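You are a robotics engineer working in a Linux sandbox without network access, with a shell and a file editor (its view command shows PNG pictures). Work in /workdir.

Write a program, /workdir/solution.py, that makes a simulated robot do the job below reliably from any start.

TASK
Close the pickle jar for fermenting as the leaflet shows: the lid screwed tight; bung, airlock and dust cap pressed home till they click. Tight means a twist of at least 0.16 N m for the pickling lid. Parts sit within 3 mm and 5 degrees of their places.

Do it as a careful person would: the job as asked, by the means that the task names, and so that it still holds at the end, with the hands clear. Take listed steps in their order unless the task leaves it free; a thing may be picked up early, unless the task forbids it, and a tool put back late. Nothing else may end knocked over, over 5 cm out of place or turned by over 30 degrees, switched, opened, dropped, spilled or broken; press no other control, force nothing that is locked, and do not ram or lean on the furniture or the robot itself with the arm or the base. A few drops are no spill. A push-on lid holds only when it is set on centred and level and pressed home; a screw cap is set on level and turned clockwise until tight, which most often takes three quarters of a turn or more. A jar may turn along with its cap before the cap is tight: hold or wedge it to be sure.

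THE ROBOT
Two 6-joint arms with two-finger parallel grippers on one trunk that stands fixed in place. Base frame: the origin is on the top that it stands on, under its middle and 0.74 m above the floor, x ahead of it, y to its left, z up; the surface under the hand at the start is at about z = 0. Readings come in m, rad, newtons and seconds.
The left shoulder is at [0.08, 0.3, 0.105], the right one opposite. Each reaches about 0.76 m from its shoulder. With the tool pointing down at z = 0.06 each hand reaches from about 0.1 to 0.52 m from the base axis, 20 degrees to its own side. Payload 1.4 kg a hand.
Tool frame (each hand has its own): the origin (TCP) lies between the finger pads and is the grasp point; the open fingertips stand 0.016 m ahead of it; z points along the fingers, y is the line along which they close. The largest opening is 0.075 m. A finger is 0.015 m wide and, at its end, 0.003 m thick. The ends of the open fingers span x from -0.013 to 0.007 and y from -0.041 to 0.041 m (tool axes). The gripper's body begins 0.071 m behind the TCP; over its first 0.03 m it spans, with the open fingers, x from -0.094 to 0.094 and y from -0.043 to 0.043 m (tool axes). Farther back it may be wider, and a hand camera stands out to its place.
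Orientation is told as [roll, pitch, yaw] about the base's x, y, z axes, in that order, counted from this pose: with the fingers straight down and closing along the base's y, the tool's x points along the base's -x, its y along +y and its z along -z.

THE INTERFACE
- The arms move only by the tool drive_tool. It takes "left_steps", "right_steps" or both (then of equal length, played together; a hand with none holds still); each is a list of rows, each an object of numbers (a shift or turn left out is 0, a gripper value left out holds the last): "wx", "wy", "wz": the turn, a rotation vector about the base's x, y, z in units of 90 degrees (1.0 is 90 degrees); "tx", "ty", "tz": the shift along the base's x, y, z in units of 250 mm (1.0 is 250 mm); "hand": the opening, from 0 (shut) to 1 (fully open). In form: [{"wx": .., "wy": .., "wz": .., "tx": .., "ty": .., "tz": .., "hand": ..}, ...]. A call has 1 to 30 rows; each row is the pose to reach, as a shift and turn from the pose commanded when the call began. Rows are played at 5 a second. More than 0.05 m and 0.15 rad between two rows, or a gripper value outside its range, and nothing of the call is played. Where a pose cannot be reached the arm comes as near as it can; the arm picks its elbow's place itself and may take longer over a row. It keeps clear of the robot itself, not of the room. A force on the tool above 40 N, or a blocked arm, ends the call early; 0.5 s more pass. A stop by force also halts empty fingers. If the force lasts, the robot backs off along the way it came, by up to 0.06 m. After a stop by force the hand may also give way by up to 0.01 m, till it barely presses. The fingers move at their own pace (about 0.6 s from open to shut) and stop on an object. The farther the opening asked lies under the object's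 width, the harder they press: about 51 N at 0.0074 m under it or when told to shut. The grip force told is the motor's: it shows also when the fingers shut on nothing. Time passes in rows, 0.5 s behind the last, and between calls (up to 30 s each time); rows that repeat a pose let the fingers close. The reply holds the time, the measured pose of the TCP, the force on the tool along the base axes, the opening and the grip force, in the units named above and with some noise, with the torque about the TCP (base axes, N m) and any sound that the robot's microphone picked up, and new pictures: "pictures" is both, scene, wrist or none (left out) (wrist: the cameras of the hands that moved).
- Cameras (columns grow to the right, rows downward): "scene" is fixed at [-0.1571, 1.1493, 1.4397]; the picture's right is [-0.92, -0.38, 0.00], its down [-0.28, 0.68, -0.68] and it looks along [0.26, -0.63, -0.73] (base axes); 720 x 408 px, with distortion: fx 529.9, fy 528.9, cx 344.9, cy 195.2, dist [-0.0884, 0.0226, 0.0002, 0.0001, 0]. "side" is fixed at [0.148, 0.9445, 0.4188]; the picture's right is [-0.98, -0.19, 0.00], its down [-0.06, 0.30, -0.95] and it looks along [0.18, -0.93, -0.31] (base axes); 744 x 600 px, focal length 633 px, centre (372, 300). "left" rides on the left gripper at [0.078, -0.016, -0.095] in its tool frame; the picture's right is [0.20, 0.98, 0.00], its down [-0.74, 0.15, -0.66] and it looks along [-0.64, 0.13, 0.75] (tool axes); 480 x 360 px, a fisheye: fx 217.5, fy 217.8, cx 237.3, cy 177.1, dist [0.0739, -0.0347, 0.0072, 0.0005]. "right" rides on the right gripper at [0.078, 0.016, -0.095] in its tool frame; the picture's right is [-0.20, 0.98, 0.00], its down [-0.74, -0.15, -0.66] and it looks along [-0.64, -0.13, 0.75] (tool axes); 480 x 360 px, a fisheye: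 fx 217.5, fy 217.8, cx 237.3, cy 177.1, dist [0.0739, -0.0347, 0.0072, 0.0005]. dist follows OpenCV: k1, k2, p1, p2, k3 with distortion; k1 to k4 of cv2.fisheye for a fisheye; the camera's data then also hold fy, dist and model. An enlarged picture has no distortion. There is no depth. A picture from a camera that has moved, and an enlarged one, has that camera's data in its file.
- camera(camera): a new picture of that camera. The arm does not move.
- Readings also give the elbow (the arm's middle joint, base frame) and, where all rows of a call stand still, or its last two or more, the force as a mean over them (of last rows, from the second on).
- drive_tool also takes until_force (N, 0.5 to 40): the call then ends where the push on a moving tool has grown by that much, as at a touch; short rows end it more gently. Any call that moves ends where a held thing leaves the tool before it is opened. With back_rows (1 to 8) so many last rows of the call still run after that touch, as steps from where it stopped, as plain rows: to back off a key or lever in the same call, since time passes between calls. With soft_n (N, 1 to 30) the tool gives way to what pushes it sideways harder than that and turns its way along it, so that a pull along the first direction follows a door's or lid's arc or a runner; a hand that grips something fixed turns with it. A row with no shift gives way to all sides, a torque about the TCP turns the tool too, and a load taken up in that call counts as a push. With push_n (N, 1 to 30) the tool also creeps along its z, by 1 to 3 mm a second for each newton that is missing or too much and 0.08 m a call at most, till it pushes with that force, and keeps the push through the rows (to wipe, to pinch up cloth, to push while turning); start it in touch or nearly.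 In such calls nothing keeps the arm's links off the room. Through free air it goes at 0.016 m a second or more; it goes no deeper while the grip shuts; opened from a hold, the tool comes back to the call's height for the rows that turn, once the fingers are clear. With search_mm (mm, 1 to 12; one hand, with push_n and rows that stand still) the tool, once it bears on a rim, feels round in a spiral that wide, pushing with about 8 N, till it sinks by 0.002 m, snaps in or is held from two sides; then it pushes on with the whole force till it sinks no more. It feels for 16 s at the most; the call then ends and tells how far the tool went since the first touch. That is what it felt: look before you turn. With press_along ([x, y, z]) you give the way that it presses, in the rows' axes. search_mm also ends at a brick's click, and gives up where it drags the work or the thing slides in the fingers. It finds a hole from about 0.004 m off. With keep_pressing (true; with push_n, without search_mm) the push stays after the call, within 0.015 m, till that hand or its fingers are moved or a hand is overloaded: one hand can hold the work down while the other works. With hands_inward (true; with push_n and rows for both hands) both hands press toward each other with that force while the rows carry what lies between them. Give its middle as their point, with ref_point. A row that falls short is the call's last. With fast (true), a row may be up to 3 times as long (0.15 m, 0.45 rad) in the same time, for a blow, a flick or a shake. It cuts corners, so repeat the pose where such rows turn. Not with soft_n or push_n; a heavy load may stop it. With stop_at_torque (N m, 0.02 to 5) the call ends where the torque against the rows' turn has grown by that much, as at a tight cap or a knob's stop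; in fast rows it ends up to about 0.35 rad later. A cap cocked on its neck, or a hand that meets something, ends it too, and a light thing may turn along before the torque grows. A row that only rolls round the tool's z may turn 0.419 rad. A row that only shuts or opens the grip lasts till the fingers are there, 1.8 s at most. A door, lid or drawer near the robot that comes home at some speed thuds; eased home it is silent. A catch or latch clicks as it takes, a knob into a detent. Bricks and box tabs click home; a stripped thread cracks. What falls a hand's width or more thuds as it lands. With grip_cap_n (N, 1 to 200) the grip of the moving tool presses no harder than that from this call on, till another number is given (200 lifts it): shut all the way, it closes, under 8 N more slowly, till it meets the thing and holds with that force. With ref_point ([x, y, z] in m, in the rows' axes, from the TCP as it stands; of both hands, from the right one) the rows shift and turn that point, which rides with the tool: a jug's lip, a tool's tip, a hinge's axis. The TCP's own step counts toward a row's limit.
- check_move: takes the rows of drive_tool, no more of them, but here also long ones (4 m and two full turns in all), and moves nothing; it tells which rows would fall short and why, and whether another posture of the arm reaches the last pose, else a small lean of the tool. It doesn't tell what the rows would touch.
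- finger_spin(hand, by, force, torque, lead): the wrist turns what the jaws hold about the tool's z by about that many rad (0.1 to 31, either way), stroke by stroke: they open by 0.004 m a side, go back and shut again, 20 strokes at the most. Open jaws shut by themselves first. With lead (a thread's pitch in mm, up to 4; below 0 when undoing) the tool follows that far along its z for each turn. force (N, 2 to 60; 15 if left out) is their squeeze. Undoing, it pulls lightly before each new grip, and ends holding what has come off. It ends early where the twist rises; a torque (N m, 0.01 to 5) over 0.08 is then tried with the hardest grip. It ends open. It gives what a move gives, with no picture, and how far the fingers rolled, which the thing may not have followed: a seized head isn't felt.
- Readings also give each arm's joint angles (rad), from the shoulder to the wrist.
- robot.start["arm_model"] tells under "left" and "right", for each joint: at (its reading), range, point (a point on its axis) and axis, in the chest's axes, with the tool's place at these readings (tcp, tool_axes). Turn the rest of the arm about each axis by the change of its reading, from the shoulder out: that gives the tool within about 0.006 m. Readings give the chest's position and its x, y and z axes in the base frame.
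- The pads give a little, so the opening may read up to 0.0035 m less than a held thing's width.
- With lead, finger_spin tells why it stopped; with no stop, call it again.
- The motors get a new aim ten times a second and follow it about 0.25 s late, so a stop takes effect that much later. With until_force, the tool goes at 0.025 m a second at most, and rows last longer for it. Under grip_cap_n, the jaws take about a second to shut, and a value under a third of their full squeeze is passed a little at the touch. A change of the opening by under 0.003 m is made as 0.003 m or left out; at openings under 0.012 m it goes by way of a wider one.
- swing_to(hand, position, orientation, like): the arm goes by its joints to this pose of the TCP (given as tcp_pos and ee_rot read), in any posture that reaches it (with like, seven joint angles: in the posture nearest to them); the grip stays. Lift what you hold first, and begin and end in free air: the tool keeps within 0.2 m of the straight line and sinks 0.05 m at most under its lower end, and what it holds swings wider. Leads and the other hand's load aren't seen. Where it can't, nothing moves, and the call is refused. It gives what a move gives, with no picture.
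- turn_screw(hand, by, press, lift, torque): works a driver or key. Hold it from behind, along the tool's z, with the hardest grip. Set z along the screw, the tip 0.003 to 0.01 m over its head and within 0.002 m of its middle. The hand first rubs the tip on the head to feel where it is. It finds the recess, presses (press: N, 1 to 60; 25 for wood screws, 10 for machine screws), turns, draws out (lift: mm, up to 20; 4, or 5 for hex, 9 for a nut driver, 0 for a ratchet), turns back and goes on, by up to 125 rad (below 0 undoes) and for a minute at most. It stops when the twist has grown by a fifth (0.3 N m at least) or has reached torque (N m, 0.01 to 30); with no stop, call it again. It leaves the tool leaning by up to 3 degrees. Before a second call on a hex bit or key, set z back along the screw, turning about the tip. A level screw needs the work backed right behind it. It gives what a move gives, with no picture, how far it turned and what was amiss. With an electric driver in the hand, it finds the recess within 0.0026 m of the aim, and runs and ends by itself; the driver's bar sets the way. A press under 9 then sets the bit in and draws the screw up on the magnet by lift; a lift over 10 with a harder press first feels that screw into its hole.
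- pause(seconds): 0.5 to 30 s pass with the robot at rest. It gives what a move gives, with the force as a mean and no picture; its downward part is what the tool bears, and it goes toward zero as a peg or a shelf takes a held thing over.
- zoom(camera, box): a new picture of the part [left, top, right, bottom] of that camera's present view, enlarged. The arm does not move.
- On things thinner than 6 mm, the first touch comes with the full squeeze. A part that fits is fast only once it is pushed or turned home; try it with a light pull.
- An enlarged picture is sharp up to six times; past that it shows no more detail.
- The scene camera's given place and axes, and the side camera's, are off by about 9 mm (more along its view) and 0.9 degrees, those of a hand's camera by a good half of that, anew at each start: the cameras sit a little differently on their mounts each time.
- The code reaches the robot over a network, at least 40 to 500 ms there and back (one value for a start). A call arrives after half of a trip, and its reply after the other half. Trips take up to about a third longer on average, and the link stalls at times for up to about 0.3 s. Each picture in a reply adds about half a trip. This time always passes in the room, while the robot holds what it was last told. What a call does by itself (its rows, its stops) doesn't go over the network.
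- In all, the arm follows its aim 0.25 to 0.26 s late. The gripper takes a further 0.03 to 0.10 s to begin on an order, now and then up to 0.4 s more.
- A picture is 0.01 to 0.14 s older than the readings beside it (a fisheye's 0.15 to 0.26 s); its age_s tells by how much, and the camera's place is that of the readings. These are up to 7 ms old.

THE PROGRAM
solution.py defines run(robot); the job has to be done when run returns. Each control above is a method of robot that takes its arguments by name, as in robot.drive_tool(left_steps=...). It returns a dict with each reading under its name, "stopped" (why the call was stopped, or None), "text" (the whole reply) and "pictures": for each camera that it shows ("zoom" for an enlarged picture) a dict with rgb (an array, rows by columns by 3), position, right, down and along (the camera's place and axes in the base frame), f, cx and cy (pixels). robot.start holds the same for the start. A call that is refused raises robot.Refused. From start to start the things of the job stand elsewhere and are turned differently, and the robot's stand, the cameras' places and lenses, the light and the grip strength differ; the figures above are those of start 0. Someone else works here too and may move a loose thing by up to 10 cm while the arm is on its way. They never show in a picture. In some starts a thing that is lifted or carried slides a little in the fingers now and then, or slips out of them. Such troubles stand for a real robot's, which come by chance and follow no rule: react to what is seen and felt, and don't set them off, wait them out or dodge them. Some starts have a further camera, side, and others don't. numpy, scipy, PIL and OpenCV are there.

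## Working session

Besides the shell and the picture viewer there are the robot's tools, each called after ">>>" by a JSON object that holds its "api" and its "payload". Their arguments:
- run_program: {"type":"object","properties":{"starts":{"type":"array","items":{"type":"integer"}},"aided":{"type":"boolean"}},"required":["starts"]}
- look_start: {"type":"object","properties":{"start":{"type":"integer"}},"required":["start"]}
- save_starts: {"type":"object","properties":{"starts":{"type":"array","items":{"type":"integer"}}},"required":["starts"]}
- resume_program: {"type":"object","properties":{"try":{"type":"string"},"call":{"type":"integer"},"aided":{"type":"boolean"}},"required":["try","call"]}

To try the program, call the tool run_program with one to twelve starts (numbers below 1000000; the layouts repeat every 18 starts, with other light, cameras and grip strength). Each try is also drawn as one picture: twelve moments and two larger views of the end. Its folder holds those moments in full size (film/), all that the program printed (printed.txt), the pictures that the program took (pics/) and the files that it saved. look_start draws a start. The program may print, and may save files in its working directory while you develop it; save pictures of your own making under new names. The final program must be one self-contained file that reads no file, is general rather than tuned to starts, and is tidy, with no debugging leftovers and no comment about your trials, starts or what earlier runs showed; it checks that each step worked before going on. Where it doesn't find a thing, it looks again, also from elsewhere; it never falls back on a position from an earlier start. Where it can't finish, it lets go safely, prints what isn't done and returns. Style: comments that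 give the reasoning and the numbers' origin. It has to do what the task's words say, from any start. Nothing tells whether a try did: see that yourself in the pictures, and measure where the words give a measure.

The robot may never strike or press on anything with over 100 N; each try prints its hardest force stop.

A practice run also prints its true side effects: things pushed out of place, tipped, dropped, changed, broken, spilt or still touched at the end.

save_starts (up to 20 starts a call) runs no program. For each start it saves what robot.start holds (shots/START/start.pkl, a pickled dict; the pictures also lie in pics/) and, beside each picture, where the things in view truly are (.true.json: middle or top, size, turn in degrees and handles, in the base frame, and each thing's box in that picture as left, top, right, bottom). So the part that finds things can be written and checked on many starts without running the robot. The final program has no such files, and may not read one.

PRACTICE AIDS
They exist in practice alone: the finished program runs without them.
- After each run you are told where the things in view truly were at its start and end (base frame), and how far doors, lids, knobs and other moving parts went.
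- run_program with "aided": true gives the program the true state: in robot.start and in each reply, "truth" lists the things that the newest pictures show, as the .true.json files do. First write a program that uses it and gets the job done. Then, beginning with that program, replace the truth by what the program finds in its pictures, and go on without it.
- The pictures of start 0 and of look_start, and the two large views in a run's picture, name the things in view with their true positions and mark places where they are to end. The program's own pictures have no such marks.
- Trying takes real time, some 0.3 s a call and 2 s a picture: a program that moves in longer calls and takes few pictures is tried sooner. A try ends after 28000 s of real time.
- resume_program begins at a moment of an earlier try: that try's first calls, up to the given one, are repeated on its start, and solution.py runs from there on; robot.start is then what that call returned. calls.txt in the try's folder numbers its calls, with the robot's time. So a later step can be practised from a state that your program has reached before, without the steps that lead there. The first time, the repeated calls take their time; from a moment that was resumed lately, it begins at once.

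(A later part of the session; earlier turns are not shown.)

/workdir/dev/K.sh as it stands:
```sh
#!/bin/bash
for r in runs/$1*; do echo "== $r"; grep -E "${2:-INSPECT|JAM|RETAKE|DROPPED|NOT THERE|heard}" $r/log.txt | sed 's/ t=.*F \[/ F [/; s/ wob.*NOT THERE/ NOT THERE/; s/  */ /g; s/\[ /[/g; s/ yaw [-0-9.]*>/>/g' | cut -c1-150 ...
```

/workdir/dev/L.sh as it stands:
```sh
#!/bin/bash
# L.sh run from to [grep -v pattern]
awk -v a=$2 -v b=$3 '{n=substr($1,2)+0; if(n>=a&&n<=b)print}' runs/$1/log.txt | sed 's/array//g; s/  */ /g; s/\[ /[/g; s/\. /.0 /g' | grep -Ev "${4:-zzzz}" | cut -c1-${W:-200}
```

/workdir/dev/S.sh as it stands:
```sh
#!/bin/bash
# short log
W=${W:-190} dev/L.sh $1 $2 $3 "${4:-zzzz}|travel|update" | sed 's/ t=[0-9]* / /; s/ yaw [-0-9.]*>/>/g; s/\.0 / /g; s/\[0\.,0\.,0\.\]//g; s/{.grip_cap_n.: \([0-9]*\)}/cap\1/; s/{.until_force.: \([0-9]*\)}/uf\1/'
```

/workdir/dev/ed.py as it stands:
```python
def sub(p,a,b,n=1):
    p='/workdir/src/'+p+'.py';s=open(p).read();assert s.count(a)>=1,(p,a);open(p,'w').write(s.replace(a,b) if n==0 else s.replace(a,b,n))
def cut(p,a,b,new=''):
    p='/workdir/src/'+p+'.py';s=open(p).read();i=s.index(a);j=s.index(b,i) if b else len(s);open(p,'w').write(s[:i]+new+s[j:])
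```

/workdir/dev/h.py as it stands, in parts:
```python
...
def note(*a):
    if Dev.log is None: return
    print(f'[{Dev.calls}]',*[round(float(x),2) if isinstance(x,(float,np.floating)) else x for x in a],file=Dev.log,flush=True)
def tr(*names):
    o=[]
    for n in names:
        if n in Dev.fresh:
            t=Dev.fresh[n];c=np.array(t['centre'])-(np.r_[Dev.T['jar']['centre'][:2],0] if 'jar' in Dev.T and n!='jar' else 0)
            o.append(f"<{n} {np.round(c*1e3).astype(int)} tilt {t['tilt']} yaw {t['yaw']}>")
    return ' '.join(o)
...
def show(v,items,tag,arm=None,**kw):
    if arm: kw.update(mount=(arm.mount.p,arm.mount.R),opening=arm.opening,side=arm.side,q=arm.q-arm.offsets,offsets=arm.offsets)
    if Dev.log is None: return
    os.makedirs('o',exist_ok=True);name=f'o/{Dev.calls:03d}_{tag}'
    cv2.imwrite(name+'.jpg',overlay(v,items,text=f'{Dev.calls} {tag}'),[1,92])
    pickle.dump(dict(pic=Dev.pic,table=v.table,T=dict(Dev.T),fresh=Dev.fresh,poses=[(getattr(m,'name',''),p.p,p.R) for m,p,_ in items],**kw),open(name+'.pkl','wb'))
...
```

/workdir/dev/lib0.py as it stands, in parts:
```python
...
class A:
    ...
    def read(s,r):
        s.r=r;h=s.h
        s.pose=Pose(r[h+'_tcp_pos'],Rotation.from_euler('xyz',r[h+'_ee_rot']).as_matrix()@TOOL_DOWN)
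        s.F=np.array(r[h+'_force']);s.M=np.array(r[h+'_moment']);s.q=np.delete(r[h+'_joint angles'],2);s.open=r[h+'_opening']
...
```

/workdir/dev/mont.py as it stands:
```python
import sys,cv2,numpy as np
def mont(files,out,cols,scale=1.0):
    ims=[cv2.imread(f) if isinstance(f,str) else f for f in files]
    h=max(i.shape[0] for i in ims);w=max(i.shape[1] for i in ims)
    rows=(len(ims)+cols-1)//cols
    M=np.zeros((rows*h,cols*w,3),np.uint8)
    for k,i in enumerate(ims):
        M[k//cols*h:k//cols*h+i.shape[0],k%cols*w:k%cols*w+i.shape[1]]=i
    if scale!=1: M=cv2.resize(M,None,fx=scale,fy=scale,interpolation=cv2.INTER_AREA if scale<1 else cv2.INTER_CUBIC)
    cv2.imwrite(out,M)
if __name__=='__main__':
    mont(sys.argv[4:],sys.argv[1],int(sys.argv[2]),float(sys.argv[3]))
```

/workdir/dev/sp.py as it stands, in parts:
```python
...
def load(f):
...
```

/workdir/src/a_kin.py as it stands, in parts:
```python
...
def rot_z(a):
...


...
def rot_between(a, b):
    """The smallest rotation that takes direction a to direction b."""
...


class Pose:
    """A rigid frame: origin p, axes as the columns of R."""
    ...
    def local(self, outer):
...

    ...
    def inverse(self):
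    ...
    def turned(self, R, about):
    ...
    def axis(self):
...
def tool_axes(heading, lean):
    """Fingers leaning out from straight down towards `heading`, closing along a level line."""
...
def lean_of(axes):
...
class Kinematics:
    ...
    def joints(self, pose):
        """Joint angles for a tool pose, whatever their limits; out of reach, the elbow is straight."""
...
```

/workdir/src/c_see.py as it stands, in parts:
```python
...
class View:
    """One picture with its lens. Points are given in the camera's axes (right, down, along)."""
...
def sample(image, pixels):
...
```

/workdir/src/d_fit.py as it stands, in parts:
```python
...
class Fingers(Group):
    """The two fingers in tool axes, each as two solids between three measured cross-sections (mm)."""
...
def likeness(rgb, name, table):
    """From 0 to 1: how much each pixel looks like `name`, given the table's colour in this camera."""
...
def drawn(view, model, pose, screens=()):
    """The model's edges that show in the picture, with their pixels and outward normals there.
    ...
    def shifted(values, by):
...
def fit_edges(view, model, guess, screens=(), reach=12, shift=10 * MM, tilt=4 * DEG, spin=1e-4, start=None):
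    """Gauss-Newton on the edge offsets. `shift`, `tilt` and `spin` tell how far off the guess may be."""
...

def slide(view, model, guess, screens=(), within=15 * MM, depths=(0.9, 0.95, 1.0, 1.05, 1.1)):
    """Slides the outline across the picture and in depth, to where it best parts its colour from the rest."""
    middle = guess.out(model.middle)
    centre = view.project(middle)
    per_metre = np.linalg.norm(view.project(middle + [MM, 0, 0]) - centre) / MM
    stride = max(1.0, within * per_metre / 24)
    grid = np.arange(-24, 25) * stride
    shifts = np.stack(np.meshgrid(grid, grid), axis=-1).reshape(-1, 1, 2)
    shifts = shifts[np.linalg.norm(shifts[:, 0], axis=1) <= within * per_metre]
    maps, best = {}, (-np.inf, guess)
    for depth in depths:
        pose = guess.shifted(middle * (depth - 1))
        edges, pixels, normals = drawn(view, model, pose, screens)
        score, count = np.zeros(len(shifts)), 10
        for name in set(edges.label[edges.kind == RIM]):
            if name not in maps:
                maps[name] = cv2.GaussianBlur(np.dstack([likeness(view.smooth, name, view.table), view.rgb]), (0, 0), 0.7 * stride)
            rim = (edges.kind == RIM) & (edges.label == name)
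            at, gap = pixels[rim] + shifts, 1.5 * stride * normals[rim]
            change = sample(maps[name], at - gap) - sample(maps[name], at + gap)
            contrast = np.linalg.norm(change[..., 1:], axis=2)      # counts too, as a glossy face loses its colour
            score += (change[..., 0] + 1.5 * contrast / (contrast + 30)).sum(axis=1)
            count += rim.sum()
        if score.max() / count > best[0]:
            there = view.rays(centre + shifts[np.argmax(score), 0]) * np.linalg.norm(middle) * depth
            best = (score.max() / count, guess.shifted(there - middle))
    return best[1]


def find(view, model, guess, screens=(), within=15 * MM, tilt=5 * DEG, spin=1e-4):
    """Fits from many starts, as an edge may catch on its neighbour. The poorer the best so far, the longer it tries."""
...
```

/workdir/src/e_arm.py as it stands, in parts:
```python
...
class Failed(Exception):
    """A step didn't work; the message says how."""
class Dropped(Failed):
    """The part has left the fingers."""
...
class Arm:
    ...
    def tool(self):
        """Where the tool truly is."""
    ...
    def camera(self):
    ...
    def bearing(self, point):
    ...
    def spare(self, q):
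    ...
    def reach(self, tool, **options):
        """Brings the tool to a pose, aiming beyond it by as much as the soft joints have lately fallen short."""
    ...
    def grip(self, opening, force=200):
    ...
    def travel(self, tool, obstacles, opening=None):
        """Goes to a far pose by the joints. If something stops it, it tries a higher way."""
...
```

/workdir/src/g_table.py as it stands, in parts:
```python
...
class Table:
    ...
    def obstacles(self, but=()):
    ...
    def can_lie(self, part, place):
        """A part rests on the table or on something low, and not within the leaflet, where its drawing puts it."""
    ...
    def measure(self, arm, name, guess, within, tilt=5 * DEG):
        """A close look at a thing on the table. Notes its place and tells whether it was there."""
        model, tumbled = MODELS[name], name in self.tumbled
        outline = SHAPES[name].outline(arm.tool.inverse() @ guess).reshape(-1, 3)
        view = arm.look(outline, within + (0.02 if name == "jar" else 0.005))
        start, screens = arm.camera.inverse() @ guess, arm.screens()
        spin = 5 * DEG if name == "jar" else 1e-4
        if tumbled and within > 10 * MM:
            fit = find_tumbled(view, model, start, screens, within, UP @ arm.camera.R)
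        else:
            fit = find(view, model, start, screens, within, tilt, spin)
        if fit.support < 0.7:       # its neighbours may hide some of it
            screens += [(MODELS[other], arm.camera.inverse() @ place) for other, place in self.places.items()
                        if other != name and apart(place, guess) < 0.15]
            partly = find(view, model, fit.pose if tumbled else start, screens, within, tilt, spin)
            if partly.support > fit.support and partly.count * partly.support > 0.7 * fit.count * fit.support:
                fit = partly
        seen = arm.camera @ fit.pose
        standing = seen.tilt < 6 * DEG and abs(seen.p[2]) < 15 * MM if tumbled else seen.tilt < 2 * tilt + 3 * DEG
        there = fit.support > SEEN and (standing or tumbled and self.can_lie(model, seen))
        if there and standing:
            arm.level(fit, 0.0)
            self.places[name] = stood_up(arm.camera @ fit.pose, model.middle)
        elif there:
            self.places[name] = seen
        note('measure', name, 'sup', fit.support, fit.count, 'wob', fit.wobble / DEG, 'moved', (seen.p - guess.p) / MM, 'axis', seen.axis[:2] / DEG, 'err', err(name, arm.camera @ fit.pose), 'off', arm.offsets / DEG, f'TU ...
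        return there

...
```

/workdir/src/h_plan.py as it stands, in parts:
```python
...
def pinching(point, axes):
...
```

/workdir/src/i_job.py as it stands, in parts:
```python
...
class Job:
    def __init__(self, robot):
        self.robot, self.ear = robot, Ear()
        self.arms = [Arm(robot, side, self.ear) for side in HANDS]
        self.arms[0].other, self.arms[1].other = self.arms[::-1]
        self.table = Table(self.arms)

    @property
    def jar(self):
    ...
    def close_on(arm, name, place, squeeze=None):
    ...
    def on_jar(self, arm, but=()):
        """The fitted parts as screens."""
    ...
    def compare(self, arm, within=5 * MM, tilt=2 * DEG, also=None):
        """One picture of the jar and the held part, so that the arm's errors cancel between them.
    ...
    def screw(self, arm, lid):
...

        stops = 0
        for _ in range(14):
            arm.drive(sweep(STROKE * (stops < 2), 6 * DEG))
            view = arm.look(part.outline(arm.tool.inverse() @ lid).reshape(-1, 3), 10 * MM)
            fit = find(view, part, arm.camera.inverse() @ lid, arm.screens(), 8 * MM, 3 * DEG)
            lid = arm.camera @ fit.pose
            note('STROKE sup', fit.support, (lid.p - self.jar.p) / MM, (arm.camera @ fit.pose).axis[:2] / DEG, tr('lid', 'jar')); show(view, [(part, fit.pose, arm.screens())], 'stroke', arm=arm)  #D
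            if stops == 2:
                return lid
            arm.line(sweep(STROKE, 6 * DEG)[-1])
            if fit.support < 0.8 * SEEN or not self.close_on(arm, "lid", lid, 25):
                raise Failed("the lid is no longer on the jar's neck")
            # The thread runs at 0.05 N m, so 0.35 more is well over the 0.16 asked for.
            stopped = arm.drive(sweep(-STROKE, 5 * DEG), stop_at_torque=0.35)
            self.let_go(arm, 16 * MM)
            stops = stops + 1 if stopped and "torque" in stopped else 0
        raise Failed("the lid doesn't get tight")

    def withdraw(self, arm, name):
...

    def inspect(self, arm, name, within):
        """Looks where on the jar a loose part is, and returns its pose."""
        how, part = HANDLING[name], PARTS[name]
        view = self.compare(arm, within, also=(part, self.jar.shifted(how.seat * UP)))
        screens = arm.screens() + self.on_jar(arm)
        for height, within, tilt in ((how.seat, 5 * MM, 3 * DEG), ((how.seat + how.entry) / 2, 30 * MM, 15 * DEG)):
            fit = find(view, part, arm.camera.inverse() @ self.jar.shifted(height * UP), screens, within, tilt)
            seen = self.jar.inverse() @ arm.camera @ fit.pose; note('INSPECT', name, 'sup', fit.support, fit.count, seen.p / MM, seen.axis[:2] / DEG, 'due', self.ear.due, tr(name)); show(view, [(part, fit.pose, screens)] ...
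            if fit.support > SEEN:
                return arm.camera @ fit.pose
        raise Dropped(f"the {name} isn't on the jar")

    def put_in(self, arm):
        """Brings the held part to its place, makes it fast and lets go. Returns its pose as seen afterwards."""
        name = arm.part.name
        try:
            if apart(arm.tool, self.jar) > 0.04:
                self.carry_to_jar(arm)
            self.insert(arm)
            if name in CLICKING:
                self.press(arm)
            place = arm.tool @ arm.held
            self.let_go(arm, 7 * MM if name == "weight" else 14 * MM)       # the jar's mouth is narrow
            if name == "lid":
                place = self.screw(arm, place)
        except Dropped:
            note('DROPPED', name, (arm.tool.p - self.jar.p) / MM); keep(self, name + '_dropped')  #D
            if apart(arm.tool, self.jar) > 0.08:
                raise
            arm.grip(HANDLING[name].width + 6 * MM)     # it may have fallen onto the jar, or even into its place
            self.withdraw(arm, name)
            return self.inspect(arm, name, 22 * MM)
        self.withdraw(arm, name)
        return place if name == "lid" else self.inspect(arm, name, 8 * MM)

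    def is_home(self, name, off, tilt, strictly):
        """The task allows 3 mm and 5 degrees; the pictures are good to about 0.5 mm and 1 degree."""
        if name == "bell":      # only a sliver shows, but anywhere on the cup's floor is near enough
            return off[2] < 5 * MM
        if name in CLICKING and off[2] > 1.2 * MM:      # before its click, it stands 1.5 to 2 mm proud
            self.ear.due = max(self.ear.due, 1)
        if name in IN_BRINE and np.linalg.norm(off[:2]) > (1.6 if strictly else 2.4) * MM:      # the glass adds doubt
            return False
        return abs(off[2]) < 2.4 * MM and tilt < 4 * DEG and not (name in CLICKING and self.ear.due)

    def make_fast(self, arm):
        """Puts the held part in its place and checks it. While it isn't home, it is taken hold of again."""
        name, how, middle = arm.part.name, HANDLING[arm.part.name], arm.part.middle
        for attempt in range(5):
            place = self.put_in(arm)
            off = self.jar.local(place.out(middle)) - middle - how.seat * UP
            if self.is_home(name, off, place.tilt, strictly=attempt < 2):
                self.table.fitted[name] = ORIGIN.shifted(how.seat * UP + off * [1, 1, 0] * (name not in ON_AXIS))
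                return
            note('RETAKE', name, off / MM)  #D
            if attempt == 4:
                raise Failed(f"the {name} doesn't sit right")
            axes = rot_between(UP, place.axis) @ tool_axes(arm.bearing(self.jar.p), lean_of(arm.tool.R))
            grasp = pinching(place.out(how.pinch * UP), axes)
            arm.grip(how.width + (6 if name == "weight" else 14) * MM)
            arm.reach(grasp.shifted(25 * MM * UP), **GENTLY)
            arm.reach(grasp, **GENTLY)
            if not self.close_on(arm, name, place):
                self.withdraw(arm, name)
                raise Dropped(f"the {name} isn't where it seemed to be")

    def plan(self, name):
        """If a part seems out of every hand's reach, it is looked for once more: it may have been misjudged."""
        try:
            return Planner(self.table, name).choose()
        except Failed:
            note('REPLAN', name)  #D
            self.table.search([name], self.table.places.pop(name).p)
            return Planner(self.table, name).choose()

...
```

```bash
cd /workdir && dev/K.sh 036 'JAM|RETAKE|DROPPED|NOT THERE|pop|via|REPLAN' | grep -v "^The jar is"; grep -n "STATE airlock_done" runs/036_start141/log.txt; tail -32 runs/036_start141/log.txt | grep -v " lag" | cut -c1-260
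```

```text
== runs/036_start101
[20] measure disc sup 0.21 142 NOT THERE
[80] JAM [-0.7 -0.8 130.9]
[181] JAM [-0.3 -0.8 190.6]
== runs/036_start103
[47] measure weight sup 0.08 223 NOT THERE
== runs/036_start115
[168] PLAN bung 0.07 right lean 0 twist 20 direct -0.01 via [370. -220. 0.] tilt 0.0 lean -0.0
== runs/036_start119
[60] measure weight sup 0.03 231 NOT THERE
[63] measure weight sup 0.19 101 NOT THERE
== runs/036_start125
[6] measure airlock sup 0.5 153 NOT THERE
[7] measure airlock sup 0.04 132 NOT THERE
[14] measure airlock sup 0.36 100 NOT THERE
[270] PLAN cap 0.37 right lean -24 twist -29 direct 0.22 via [210. -20. 0.] tilt 0.0 lean -24.0
== runs/036_start141
[265] RETAKE bell [-26.9 -11.1 43.9]
Stopped, as the right arm is blocked. Not fitted: bell, cap.
== runs/036_start145
[261] PLAN bell 0.4 right lean -8 twist -20 direct 0.3 via [210. -20. 0.] tilt 0.0 lean -8.0
[306] PLAN cap 0.27 right lean -24 twist -28 direct -0.61 via [210. -20. 0.] tilt 0.0 lean -24.0
[307] PLAN cap 0.25 right lean -24 twist -38 direct -0.61 via [210. -20. 0.] tilt 0.0 lean -24.0
[308] PLAN cap 0.22 right lean -24 twist -48 direct -0.61 via [210. -20. 0.] tilt 0.0 lean -24.0
[309] PLAN cap 0.21 right lean -28 twist -57 direct -0.61 via [209.9 -19.9 0.3] tilt 0.73 lean -27.27
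[310] PLAN cap 0.19 right lean -12 twist -29 direct -0.61 via [210. -20. 0.] tilt 0.0 lean -12.0
[311] PLAN cap 0.18 right lean -12 twist -39 direct -0.61 via [210. -20. 0.] tilt 0.0 lean -12.0
[312] PLAN cap 0.18 right lean -28 twist -67 direct -0.61 via [209.9 -19.9 0.3] tilt 0.73 lean -27.27
[313] PLAN cap 0.17 right lean -28 twist -19 direct -0.61 via [209.9 -19.9 0.3] tilt 0.73 lean -27.27
[314] PLAN cap 0.17 right lean -28 twist 67 direct -0.61 via [209.9 -19.9 0.3] tilt 0.73 lean -27.27
[315] PLAN cap 0.16 right lean -12 twist -49 direct -0.61 via [210. -20. 0.] tilt 0.0 lean -12.0
[316] PLAN cap 0.16 right lean -16 twist 58 direct -0.61 via [210. -20. 0.] tilt 0.0 lean -16.0
[317] PLAN cap 0.16 right lean -16 twist -58 direct -0.61 via [210. -20. 0.] tilt 0.0 lean -16.0
[318] PLAN cap 0.15 right lean -28 twist -76 direct -0.61 via [209.9 -19.9 0.3] tilt 0.73 lean -27.27
[319] PLAN cap 0.14 right lean -24 twist 77 direct -0.61 via [210. -20. 0.] tilt 0.0 lean -24.0
[326] PLAN cap 0.28 right lean -24 twist -28 direct -0.56 via [210. -20. 0.] tilt 0.0 lean -24.0
[327] PLAN cap 0.25 right lean -24 twist -38 direct -0.56 via [210. -20. 0.] tilt 0.0 lean -24.0
[328] PLAN cap 0.23 right lean -24 twist -48 direct -0.56 via [210. -20. 0.] tilt 0.0 lean -24.0
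[329] PLAN cap 0.21 right lean -28 twist -57 direct -0.56 via [209.9 -19.9 0.3] tilt 0.73 lean -27.27
[330] PLAN cap 0.2 right lean -12 twist -29 direct -0.56 via [210. -20. 0.] tilt 0.0 lean -12.0
[331] PLAN cap 0.2 right lean -28 twist -19 direct -0.56 via [209.9 -19.9 0.3] tilt 0.73 lean -27.27
[332] PLAN cap 0.18 right lean -12 twist -39 direct -0.56 via [210. -20. 0.] tilt 0.0 lean -12.0
[333] PLAN cap 0.18 right lean -28 twist -67 direct -0.56 via [209.9 -19.9 0.3] tilt 0.73 lean -27.27
[334] PLAN cap 0.18 right lean -28 twist 67 direct -0.56 via [209.9 -19.9 0.3] tilt 0.73 lean -27.27
[335] PLAN cap 0.17 right lean -12 twist -49 direct -0.56 via [210. -20. 0.] tilt 0.0 lean -12.0
[336] PLAN cap 0.16 right lean -16 twist -58 direct -0.56 via [210. -20. 0.] tilt 0.0 lean -16.0
[337] PLAN cap 0.16 right lean -16 twist 58 direct -0.56 via [210. -20. 0.] tilt 0.0 lean -16.0
[338] PLAN cap 0.15 right lean -28 twist -77 direct -0.56 via [209.9 -19.9 0.3] tilt 0.73 lean -27.27
[339] PLAN cap 0.14 right lean -16 twist -68 direct -0.56 via [210. -20. 0.] tilt 0.0 lean -16.0
[340] PLAN cap 0.14 right lean -16 twist 68 direct -0.56 via [210. -20. 0.] tilt 0.0 lean -16.0
[341] PLAN cap 0.14 right lean 0 twist -30 direct -0.56 via [210. -20. 0.] tilt 0.0 lean -0.0
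[342] PLAN cap 0.13 right lean -4 twist 49 direct -0.56 via [210. -20. 0.] tilt 0.0 lean -4.0
[343] PLAN cap 0.13 right lean 0 twist -40 direct -0.56 via [210. -20. 0.] tilt 0.0 lean -0.0
[344] PLAN cap 0.12 right lean -28 twist -86 direct -0.56 via [209.9 -19.9 0.3] tilt 0.73 lean -27.27
[345] PLAN cap 0.12 right lean -4 twist -59 direct -0.56 via [210. -20. 0.] tilt 0.0 lean -4.0
[346] PLAN cap 0.12 right lean -4 twist 59 direct -0.56 via [210. -20. 0.] tilt 0.0 lean -4.0
[347] PLAN cap 0.12 right lean -16 twist -78 direct -0.56 via [210. -20. 0.] tilt 0.0 lean -16.0
[348] PLAN cap 0.12 right lean 0 twist -50 direct -0.56 via [210. -20. 0.] tilt 0.0 lean -0.0
[349] PLAN cap 0.11 right lean -24 twist 87 direct -0.56 via [210. -20. 0.] tilt 0.0 lean -24.0
[350] PLAN cap 0.09 right lean 12 twist -30 direct -0.56 via [210. -20. 0.] tilt 0.0 lean 12.0
[351] PLAN cap 0.09 right lean 12 twist -41 direct -0.56 via [210. -20. 0.] tilt 0.0 lean 12.0
[352] PLAN cap 0.08 right lean 8 twist 50 direct -0.56 via [210. -20. 0.] tilt 0.0 lean 8.0
[353] PLAN cap 0.07 right lean -28 twist 57 direct -0.56 via [209.9 -19.9 0.3] tilt 0.73 lean -27.27
[354] PLAN cap 0.07 right lean -28 twist -9 direct -0.56 via [209.9 -19.9 0.3] tilt 0.73 lean -27.27
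== runs/036_start170
[168] JAM [2.2 1.2 180.9]
497:[239] STATE airlock_done
[263]    t=449 r 3r [0.,0.,0.] [0.,0.,0.] {'grip_cap_n': 200} -> [391.1,-121.9,282.1] F [-0.3,-0.3,-1.6] M [-0.01,-0.01,-0.02] o 36.8 0.0  
[264]    t=451 r 8r [-0.5,-0.2,65.] [0.1,-0.2,0.1]  -> [392.3,-120.9,349.] F [-1.,-1.,-1.2] M [-0.01,0.,0.] o 36.8 0.1  
[265] jar sup 0.93 147 wob 0.05 moved [ 0.1 -0.2 -0.9] axis [-0.1 -0. ] err [-1.3 -6.2  0.5] off [-0.   0.3 -0.6  2.1  1.9 -1.4]
[265] INSPECT bell sup 0.54 68 [-10.7   0.8 216.4] [0.2 0.3] due 0 <bell [ -1   0 230] tilt 0 yaw -42.0>
[265] INSPECT bell sup 0.61 148 [-35.6 -11.  259.4] [30.5 -0.4] due 0 <bell [ -1   0 230] tilt 0 yaw -42.0>
[265] RETAKE bell [-26.9 -11.1  43.9]
[266]    t=455 r 3r [0.,0.,0.] [0.,0.,0.] {'grip_cap_n': 200} -> [392.4,-120.9,349.1] F [-1.9,-0.7,-0.8] M [0.,0.,0.02] o 36.8 0.0  
[267]    t=458 r 16r [-25.7,-17.4,-50.4] [-0.1,31.7,0.3] {'until_force': 8} -> [378.9,-131.,320.9] F [-0.8,-0.5,-1.2] M [-0.02,-0.01,-0.01] o 36.8 0.1  {'right hand out of reach, approached as far as the arm can': 'row 9 (row 9: joint 4 at its end (1 is at the
[268]    t=459 r 9r [-2.7,-3.8,-30.5] [-0.3,16.6,0.1] {'until_force': 8} -> [377.,-131.8,311.8] F [-0.1,0.3,-1.7] M [0.,-0.02,0.02] o 36.8 0.1  {'right hand out of reach, approached as far as the arm can': 'row 3 (row 3: joint 4 at its end (1 is at the shoulde
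[269]    t=462 r 3r [0.,0.,0.] [0.,0.,0.] {'grip_cap_n': 25} -> [376.6,-131.8,312.9] F [0.2,0.7,0.7] M [-0.02,-0.01,0.01] o 0.0 45.2  
[270]    t=463 r 3r [0.,0.,0.] [0.,0.,0.] {'grip_cap_n': 200} -> [376.7,-131.8,312.8] F [1.8,0.3,0.2] M [0.05,-0.03,0.] o 47.5 0.0  
[271]    t=464 r 4r [-5.7,-1.9,25.8] [0.3,0.2,-0.1]  -> [375.9,-131.7,313.1] F [1.5,0.9,1.] M [-0.01,-0.05,0.01] o 47.5 0.0  {'right hand out of reach, approached as far as the arm can': 'row 1 (row 1: joint 4 at its end (1 is at the shoulder); short by 0.008 
[271] travel {0: 2} [np.float64(0.033), np.float64(0.034)]
[272]    t=465 r 4r [11.2,6.7,13.4] [-7.7,-3.9,0.8]  -> [377.,-130.5,315.] F [-1.9,-1.,-2.7] M [0.02,-0.04,0.01] o 47.5 0.0  {'right hand out of reach, approached as far as the arm can': 'row 1 (row 1: joint 4 at its end (1 is at the shoulder); short by 0.012 
[272] travel {60: 17, 62: 19, 68: 14, 72: 15, 84: 13, 85: 37, 88: 12, 95: 23} [np.float64(0.034), np.float64(0.034)]
[273]    t=468 r 14r [10.1,5.5,11.5] [-7.4,-3.5,0.8]  -> [392.7,-94.5,341.5] F [-1.,-0.5,-1.7] M [0.,-0.04,0.02] o 47.5 0.0  {'right hand out of reach, approached as far as the arm can': 'row 11 (row 11: joint 4 at its end (1 is at the shoulder); short by 0.01
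[273] travel {92: 27, 94: 11, 102: 12, 110: 19, 112: 21, 116: 22, 118: 26, 122: 11, 130: 43} [np.float64(0.061), np.float64(0.034)]
[274]    t=471 r 13r [-5.6,-30.5,-15.] [-4.,7.3,-7.]  -> [334.2,-85.8,366.9] F [-0.3,0.7,-0.6] M [0.02,-0.05,0.02] o 47.5 0.0  {'right hand out of reach, approached as far as the arm can': 'row 9 (row 9: joint 4 at its end (1 is at the shoulder); short by 0.01
[274] travel {0: 12} [np.float64(0.078), np.float64(0.081)]
[275]    t=474 r 14r [-60.2,-356.,-177.4] [3.4,29.4,-76.4]  -> [275.1,-443.8,189.3] F [0.,-0.1,0.6] M [0.01,0.01,0.02] o 47.5 0.0  
```

```bash
cd /workdir && grep -h "INSPECT bell" runs/0{24,28,36}*/log.txt | cut -c1-100; python dev/mont.py pics/m.jpg 4 0.55 runs/036_start{141,125,170,115,145,103,101,119}/o/*bell_done.jpg
```

```text
[281] INSPECT bell sup 1.0 19 [  3.3  -0.5 211.3] [-3.1  0.3] due 0 <bell [  0  -1 230] tilt 0 yaw -
[282] INSPECT bell sup 1.0 20 [  2.4  -1.3 210.5] [-2.6  1.5] due 0 <bell [ -1   0 230] tilt 0 yaw -
[325] INSPECT bell sup 1.0 22 [  3.   -1.5 211.4] [-3.4 -0. ] due 0 <bell [  0  -2 230] tilt 0 yaw -
[272] INSPECT bell sup 1.0 22 [  0.9   3.8 210.8] [-2.  -3.6] due 0 <bell [ -1   1 230] tilt 0 yaw 1
[263] INSPECT bell sup 1.0 22 [  2.8   0.8 211. ] [-3. -2.] due 0 <bell [  0   0 230] tilt 0 yaw -14
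[273] INSPECT bell sup 1.0 20 [  2.6   2.2 210.1] [-2.6 -2.2] due 0 <bell [ -1   0 230] tilt 0 yaw -
[297] INSPECT bell sup 1.0 26 [  3.3   2.6 212.5] [-3.7 -3.1] due 0 <bell [  2   2 230] tilt 0 yaw 5
[259] INSPECT bell sup 1.0 23 [  3.1   0.7 212. ] [-2.8 -2.1] due 0 <bell [  2   0 230] tilt 0 yaw -
[304] INSPECT bell sup 1.0 22 [  3.7   2.  211. ] [-2.7 -2.1] due 0 <bell [  1   0 230] tilt 0 yaw 1
[279] INSPECT bell sup 1.0 24 [  2.   -0.1 213.1] [-3.2 -1.9] due 0 <bell [  2   0 230] tilt 0 yaw 1
[286] INSPECT bell sup 1.0 23 [  4.8   0.7 210.5] [-3.3 -1.6] due 0 <bell [  1  -1 230] tilt 0 yaw 1
[269] INSPECT bell sup 1.0 16 [  0.6   0.2 212.5] [-0.9  0.4] due 0 <bell [  0   0 230] tilt 0 yaw -
[282] INSPECT bell sup 1.0 20 [  0.3  -3.3 210.6] [-1.2  2.7] due 0 <bell [ -2  -1 230] tilt 0 yaw -
[266] INSPECT bell sup 1.0 18 [  1.9   1.5 210.7] [-2.1 -1.4] due 0 <bell [ -1   0 230] tilt 0 yaw -
[285] INSPECT bell sup 1.0 10 [ -1.3  -1.1 212.1] [1.  0.4] due 0 <bell [ -2  -2 230] tilt 0 yaw -16
[299] INSPECT bell sup 1.0 21 [  3.   -0.5 211. ] [-3.1  0.9] due 0 <bell [  0   1 230] tilt 0 yaw -
[290] INSPECT bell sup 1.0 24 [  6.1   2.2 210.1] [-2.3 -2.8] due 0 <bell [  2  -1 230] tilt 0 yaw 1
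[272] INSPECT bell sup 0.97 34 [  0.8   6.6 209.7] [ 0.7 -0.4] due 0 <bell [ -2  -1 230] tilt 0 yaw 
[286] INSPECT bell sup 1.0 23 [  1.7   0.9 213. ] [-3.6  0.7] due 0 <bell [  1   1 230] tilt 0 yaw -
[270] INSPECT bell sup 1.0 22 [  3.9  -0.3 211.3] [-3.7 -0.6] due 0 <bell [  1  -1 230] tilt 0 yaw -
[265] INSPECT bell sup 0.54 68 [-10.7   0.8 216.4] [0.2 0.3] due 0 <bell [ -1   0 230] tilt 0 yaw -4
[265] INSPECT bell sup 0.61 148 [-35.6 -11.  259.4] [30.5 -0.4] due 0 <bell [ -1   0 230] tilt 0 yaw
[306] INSPECT bell sup 1.0 20 [  2.5   0.6 211.3] [-3. -1.] due 0 <bell [  0   0 230] tilt 0 yaw -82
[283] INSPECT bell sup 0.7 54 [ -8.2   1.7 210.7] [-0.   0.1] due 0 <bell [ -1   0 230] tilt 0 yaw -
```

View /workdir/pics/m.jpg

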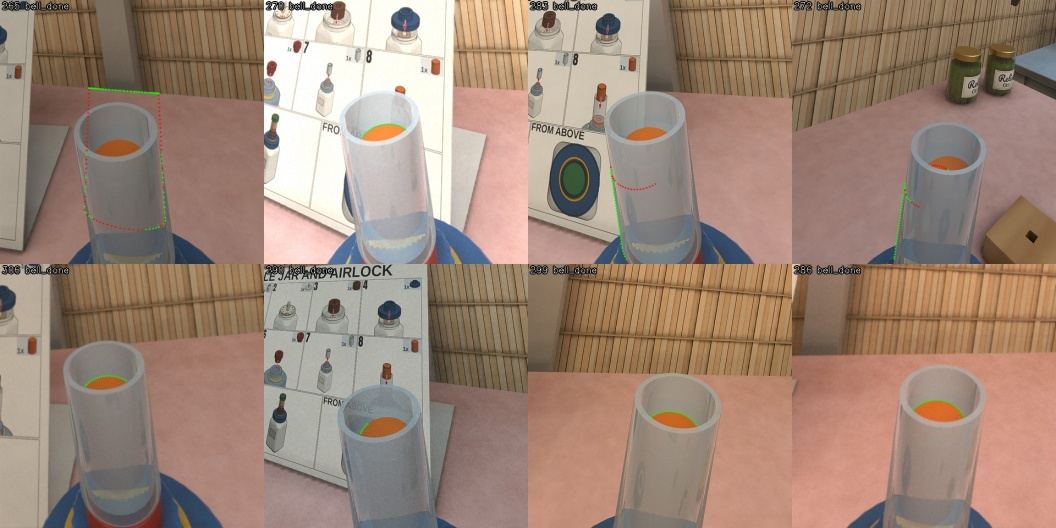

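```bash
cd /workdir && cat > /tmp/c.py <<'EOF'
exec(open('/workdir/dev/h.py').read())
res={}
for f in sorted(glob.glob('runs/036*/o/*.pkl')):
    d=pickle.load(open(f,'rb'));tag=os.path.basename(f)[4:-4]
    if 'mount' not in d: continue
    v=View(d['pic'],d['table']);m=Pose(*d['mount']);sc=[(Fingers(d['opening']),m.inverse())]
    for n,p,R in d['poses']:
        if n not in MODELS or tag=='bell_done': continue
        e,px,nm=drawn(v,MODELS[n],Pose(p,R),sc);k=e.kind==RIM
        if k.sum()<5: continue
        x=np.mean(np.concatenate([likeness(sample(v.smooth,(px-3*nm)[k&(e.label==l)][:,None]),l,v.table).ravel() for l in set(e.label[k])]))
        res.setdefault((n,tag.split('_')[-1] if '_' in tag else 'table'),[]).append((round(float(x),2),f[14:17]+':'+os.path.basename(f)[:3]))
for k,s in sorted(res.items()): s.sort();print(k,len(s),*[f'{a}@{b}' for a,b in s[:4]],'med',s[len(s)//2][0])
EOF
python /tmp/c.py
```

```text
('airlock', 'done') 8 0.45@141:239 0.51@125:244 0.61@145:261 0.64@103:260 med 0.67
('airlock', 'held') 8 0.61@125:217 0.62@103:229 0.65@141:216 0.65@170:232 med 0.66
('airlock', 'jar') 40 0.41@125:227 0.45@145:245 0.47@125:225 0.52@141:224 med 0.7
('airlock', 'table') 35 0.08@125:014 0.12@125:006 0.21@125:007 0.46@103:225 med 0.73
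('bell', 'held') 10 0.43@145:273 0.5@125:257 0.52@115:261 0.58@101:284 med 0.58
('bell', 'jar') 43 0.11@141:262 0.11@170:280 0.12@115:269 0.13@119:283 med 0.79
('bell', 'table') 36 0.17@115:256 0.21@125:253 0.23@119:267 0.26@101:280 med 0.6
('bung', 'done') 8 0.67@145:225 0.7@125:205 0.71@103:218 0.71@141:204 med 0.71
('bung', 'held') 8 0.64@125:179 0.7@115:183 0.71@145:195 0.76@119:192 med 0.77
('bung', 'jar') 40 0.48@145:207 0.54@119:202 0.58@101:215 0.58@125:187 med 0.97
('bung', 'table') 33 0.91@115:179 0.96@145:190 0.97@115:177 0.98@115:175 med 1.0
('cap', 'done') 7 0.97@101:334 0.97@145:412 0.98@119:325 0.99@103:326 med 0.99
('cap', 'held') 11 0.47@125:285 0.48@115:283 0.55@145:370 0.57@103:301 med 0.62
('cap', 'jar') 32 0.56@101:316 0.57@101:312 0.57@101:314 0.57@101:318 med 0.7
('cap', 'table') 39 0.32@115:279 0.42@103:297 0.42@115:277 0.58@170:290 med 0.84
('disc', 'done') 8 0.38@145:061 0.42@125:055 0.46@141:043 0.5@101:059 med 0.52
('disc', 'held') 8 0.62@145:046 0.81@101:044 0.87@115:028 0.88@119:042 med 0.88
('disc', 'jar') 55 0.02@103:039 0.03@125:052 0.03@145:056 0.03@145:058 med 0.87
('disc', 'table') 33 0.28@145:042 0.42@125:030 0.42@145:040 0.46@141:023 med 0.71
('jar', 'jar') 165 0.27@103:096 0.29@103:098 0.29@103:100 0.3@103:094 med 0.52
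('jar', 'table') 8 0.46@101:002 0.56@125:018 0.59@119:015 0.62@141:005 med 0.62
('lid', 'held') 8 0.79@145:105 0.81@141:081 0.82@103:092 0.82@119:102 med 0.83
('lid', 'jar') 40 0.79@103:104 0.8@103:096 0.8@103:100 0.8@103:102 med 0.87
('lid', 'table') 96 0.76@103:087 0.77@103:149 0.78@103:107 0.78@103:113 med 0.9
('ring', 'done') 8 0.52@170:184 0.53@115:168 0.54@101:195 0.54@119:180 med 0.54
('ring', 'held') 8 0.56@103:162 0.74@125:156 0.75@170:160 0.76@115:155 med 0.81
('ring', 'jar') 47 0.27@170:181 0.35@170:177 0.36@170:179 0.37@170:175 med 0.88
('ring', 'table') 32 0.49@103:158 0.54@170:154 0.57@170:156 0.68@103:156 med 0.92
('weight', 'done') 8 0.41@115:074 0.43@125:080 0.46@101:094 0.46@103:079 med 0.46
('weight', 'held') 8 0.33@170:071 0.35@115:057 0.37@119:076 0.4@125:067 med 0.41
('weight', 'jar') 54 0.01@103:074 0.01@103:076 0.01@115:067 0.01@115:069 med 0.51
('weight', 'table') 40 0.01@119:060 0.03@103:047 0.29@115:052 0.3@119:063 med 0.55
```

```bash
cd /workdir && cat > /tmp/e7.py <<'EOF'
exec(open('/workdir/dev/ed.py').read())
sub('d_fit','''def slide(view''','''def has_colour(view, part, pose, screens):
    """Tells a part from chance edges: its colour fills 0.4 or more of the band inside its outline, not 0.1."""
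    edges, pixels, normals = drawn(view, part, pose, screens)
    band = (pixels - 3 * normals)[edges.kind == RIM, None]
    return len(band) > 0 and likeness(sample(view.smooth, band), part.name, view.table).mean() > 0.18


def slide(view''')
cut('i_job','    def inspect(','    def put_in','''    def inspect(self, arm, name, within):
        """Looks where on the jar a loose part is, if need be from three sides, and returns its pose."""
        how, part = HANDLING[name], PARTS[name]
        for turn in (0, 30, -60):
            if turn:
                arm.travel(arm.tool.turned(rot_z(turn * DEG), self.jar.p), self.table.obstacles())
            view = self.compare(arm, within, also=(part, self.jar.shifted(how.seat * UP)))
            screens = arm.screens() + self.on_jar(arm)
            home, higher = (arm.camera.inverse() @ self.jar.shifted(z * UP)
                            for z in (how.seat, (how.seat + how.entry) / 2))
            if name == "bell":      # only a sliver shows, too little to search with
                fit = fit_edges(view, part, home, screens, 12, 2 * MM, DEG)
            else:
                fit = find(view, part, home, screens, 5 * MM, 3 * DEG)
            if fit.support < SEEN or not has_colour(view, part, fit.pose, screens):
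                fit = find(view, part, higher, screens, 30 * MM, 15 * DEG)
                note('WIDE INSPECT')  #D
            seen = self.jar.inverse() @ arm.camera @ fit.pose; note('INSPECT', name, 'sup', fit.support, fit.count, seen.p / MM, seen.axis[:2] / DEG, 'due', self.ear.due, tr(name)); show(view, [(part, fit.pose, screens)], name + '_done', arm=arm)  #D
            if fit.support >= SEEN and has_colour(view, part, fit.pose, screens):
                return arm.camera @ fit.pose
        raise Dropped(f"the {name} isn't on the jar")

''')
cut('i_job','    def make_fast(','    def plan(','''    def take_again(self, arm, name, place):
        """Takes hold of a part on the jar, with the lean nearest to the present one that the wrist allows."""
        how, tipped = HANDLING[name], rot_between(UP, place.axis)
        leans = np.arange(how.leans[0], how.leans[2] + 1) * DEG
        for lean in sorted(leans, key=lambda lean: abs(lean - lean_of(arm.tool.R))):
            grasp = pinching(place.out(how.pinch * UP), tipped @ tool_axes(arm.bearing(self.jar.p), lean))
            over = grasp.shifted(25 * MM * UP)
            if arm.spare(arm.kinematics.joints(over)) > 0:
                arm.grip(how.width + (6 if name == "weight" else 14) * MM)
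                arm.reach(over, **GENTLY)
                arm.reach(grasp, **GENTLY)
                if not self.close_on(arm, name, place):
                    self.withdraw(arm, name)
                return

    def make_fast(self, arm):
        """Puts the held part in its place and checks it. While it isn't home, it is taken hold of again."""
        name, how, middle = arm.part.name, HANDLING[arm.part.name], arm.part.middle
        place = None
        for attempt in range(6):
            if place:
                self.take_again(arm, name, place)
            place = self.put_in(arm) if arm.part else self.inspect(arm, name, 8 * MM)
            off = self.jar.local(place.out(middle)) - middle - how.seat * UP
            if self.is_home(name, off, place.tilt, strictly=attempt < 2):
                self.table.fitted[name] = ORIGIN.shifted(how.seat * UP + off * [1, 1, 0] * (name not in ON_AXIS))
                return
            note('RETAKE', name, off / MM)  #D
        raise Failed(f"the {name} doesn't sit right")

''')
sub('i_job','''        if name == "bell":      # only a sliver shows, but anywhere on the cup's floor is near enough
            return off[2] < 5 * MM
''','''        if name == "bell":      # the cup centres it
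            return np.linalg.norm(off) < 7 * MM
        if name == "lid" and not self.tight:
            return False
''')
sub('i_job','''            if stops == 2:
                return lid
''','''            self.tight = stops == 2
            if self.tight:
                return lid
''')
sub('i_job','''        self.table = Table(self.arms)
''','''        self.table = Table(self.arms)
        self.tight = False      # whether the lid's twist has stopped the hand
''')
sub('g_table','''        there = fit.support > SEEN and (standing or tumbled and self.can_lie(model, seen))
''','''        lying = tumbled and self.can_lie(model, seen) and has_colour(view, model, fit.pose, screens)
        there = fit.support > SEEN and (standing or lying)
''')
EOF
python /tmp/e7.py; cat > /tmp/c.py <<'EOF'
exec(open('/workdir/dev/h.py').read())
for f in sorted(glob.glob('runs/036*/o/*bell_done.pkl')+glob.glob('runs/028*/o/*bell_done.pkl')):
    d=pickle.load(open(f,'rb'));j=pickle.load(open(f.replace('done','jar'),'rb'))
    v=View(d['pic'],d['table']);m=Pose(*d['mount']);jar=Pose(*j['poses'][0][1:]);sc=[(Fingers(d['opening']),m.inverse()),(PARTS['airlock'],jar@ORIGIN.shifted(.183*UP))]
    fit=fit_edges(v,PARTS['bell'],jar@ORIGIN.shifted(.213*UP),sc,12,2*MM,DEG)
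    print(f[5:18],round(fit.support,2),fit.count,jar.local(fit.pose.p)/MM,has_colour(v,PARTS['bell'],fit.pose,sc),has_colour(v,PARTS['bell'],Pose(*d['poses'][0][1:]),sc))
EOF
python /tmp/c.py; dev/S.sh 036_start101 76 92 'lag' | cut -c1-170 | head -40
```

```text
028_start16/o 1.0 26 [  3.1   2.1 211.9] True True
028_start18/o 1.0 23 [  3.2   0.7 211.5] True True
028_start21/o 1.0 23 [  3.    1.5 211.1] True True
028_start23/o 1.0 25 [  2.4   0.4 211.9] True True
028_start24/o 1.0 22 [  3.7   0.3 210.9] True True
028_start25/o 0.94 16 [  0.5   0.2 212.5] True True
028_start27/o 1.0 21 [ -0.3  -2.2 211.1] True True
028_start28/o 1.0 18 [  0.8   0.8 211.3] True True
028_start35/o 1.0 10 [ -0.7  -0.9 211.8] True True
036_start101/ 1.0 21 [  2.4  -0.3 211.1] True True
036_start103/ 0.75 24 [  2.3  -0.2 212.7] True True
036_start115/ 1.0 20 [ -0.5  -2.3 211.4] True False
036_start119/ 1.0 24 [  2.4   0.8 211.8] True True
036_start125/ 1.0 22 [  3.2  -0.3 211.2] True True
036_start141/ 1.0 21 [  1.7   0.9 210.8] True False
036_start145/ 1.0 20 [  1.7   0.3 211.5] True True
036_start170/ 1.0 20 [  1.3   1.2 211.4] True False
[76] held weight sup 0.93 183 wob 0.07 moved [0 0 0.] 0 pinch 0.6 19.9 <weight [0 0 182] tilt 0>
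[76] jar sup 0.77 387 wob 0.09 moved [-0.3 -0.3 -0 ] axis [-0.1 -0.1] err [-16.1 6.2 -0.5] off [0 -0 0.6 4.1 2 1.8]
[76] REL [0.2 -0.3 181.5] foot [0.1 -0.3 167.5] axis [0.5 -0.1] <weight [0 0 182] tilt 0>
[76] STATE weight_over
[77] l 15r [-0.3,-0.3,-34.2] [-0.1,-0.3,-0.1] uf5 -> [397.2,174.6,169.9] F [1.4,-0.6,-0.2] M [0.02,0.01,0.03] o 39.3 55.6 
[78] jar sup 0.78 383 wob 0.07 moved [0.1 -0.3 0.2] axis [-0 -0.1] err [-16.7 5.9 -0.4] off [0 -0 0.6 4.2 1.9 1.7]
[78] REL [0.2 -1.1 147 ] foot [0.1 -1.1 133 ] axis [0.2 -0 ] <weight [0 -1 142] tilt 2>
[79] l 4r [0.4,0.8,-6.8] [-0.1,-0.1,-0.1] uf5 -> [396.8,175.4,167.4] F [-1.4,-0.2,-1.8] M [0.03,-0.02,-0.01] o 39.3 55 stopped in row 4 (left hand): the force on the t
[80] jar sup 0.79 384 wob 0.07 moved [-0 0.3 -0.6] axis [0 0.] err [-16.6 5.5 -0.2] off [0 -0 0.6 4.2 1.9 1.8]
[80] REL [-0.6 -0.9 144.9] foot [-0.6 -0.9 130.9] axis [-0.1 0.1] <weight [-1 -1 140] tilt 2>
[80] JAM [-0.7 -0.8 130.9]
[81] l 6r [0.5,0.2,40.6] [-0.3,-0.5,0.1] -> [396.8,175.9,207.6] F [-0.2,0.7,-1.4] M [0.01,-0.03,0.] o 39.3 55.1 
[82] l 2r [-0.1,-0.,1.8] [0.2,0.2,-0.2] uf9 -> [397.1,175.7,209.2] F [-1.5,1.5,-1.8] M [0.02,0.,-0.01] o 39.3 56.2 
[83] held weight sup 0.87 194 wob 0.22 moved [1.7 -0.1 5.2] 1.73 pinch 0.5 25.37 <weight [-1 -2 182] tilt 2>
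[83] jar sup 0.77 393 wob 0.09 moved [0.3 1 0.2] axis [-0 0.] err [-16.6 5.8 -0.7] off [0 -0.1 0.6 4.2 1.9 1.8]
[83] REL [0 -1.6 181.1] foot [0.4 -2 167.1] axis [-1.6 1.4] <weight [-1 -2 182] tilt 2>
[84] l 2r [0.4,0.6,-0.8] [1.2,1.5,0.2] uf9 -> [397.4,176.6,208.6] F [2.5,-1.4,-0.2] M [0.01,0.04,0.02] o 39.3 55.4 
[85] held weight sup 0.91 194 wob 0.07 moved [-0 0 -0.] 0 pinch 0.5 25.36 <weight [-1 1 181] tilt 0>
[85] jar sup 0.78 391 wob 0.09 moved [-1.2 -0.8 -0.2] axis [0 -0.1] err [-16.4 7 -0.4] off [0 -0.1 0.6 4.2 1.9 1.7]
[85] REL [0.5 0.3 181.3] foot [0.4 0.3 167.3] axis [0.2 -0 ] <weight [-1 1 181] tilt 0>
[86] l 2r [-1.2,-1.1,-0.3] [0.,-0.,-0.2] uf9 -> [396.4,175.9,208.5] F [1.1,0.4,-0.2] M [0.01,0.02,0.] o 39.3 55.6 
[87] held weight sup 0.91 194 wob 0.07 moved [0 -0 0.] 0 pinch 0.5 25.37 <weight [-1 0 181] tilt 0>
[87] jar sup 0.78 388 wob 0.09 moved [0.9 -0.3 0.7] axis [-0.1 -0 ] err [-17.5 6.1 -0.6] off [0 -0.1 0.6 4.2 1.9 1.7]
[87] REL [-1 0.3 180.5] foot [-1.1 0.3 166.5] axis [0.2 -0 ] <weight [-1 0 181] tilt 0>
[87] STATE weight_over
[88] l 15r [1.,-0.7,-33.4] [-0.1,-0.1,-0.1] uf6 -> [396.7,174.5,174.8] F [0.9,0.1,0.2] M [0.05,0.02,0.02] o 39.3 55.6 
[89] jar sup 0.78 395 wob 0.07 moved [-0.1 -0.1 -0.1] axis [-0 -0.1] err [-16.8 5.7 0 ] off [0 -0.1 0.6 4.2 1.9 1.7]
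[89] REL [-1.1 -0.7 146.9] foot [-1.1 -0.7 132.9] axis [0.3 -0 ] <weight [-1 -1 147] tilt 0>
[90] l 4r [0.8,0.7,-6.9] [-0.,-0.2,-0.1] uf6 -> [397.9,175.6,167.4] F [2.2,-1.,-0.6] M [-0.02,0.02,0.04] o 39.3 54.7 
[91] jar sup 0.78 386 wob 0.07 moved [0.1 0.9 -0 ] axis [0 -0.] err [-16.9 5.4 -0 ] off [0 -0.1 0.6 4.2 1.8 1.7]
[91] REL [-0.1 -0.6 139.5] foot [-0.1 -0.6 125.5] axis [0.1 -0 ] <weight [0 -1 140] tilt 0>
[92] l 3r   cap200 -> [397.9,175.5,167.6] F [1.5,0.4,1.] M [0.01,0.03,0.01] o 45.2 0 
```

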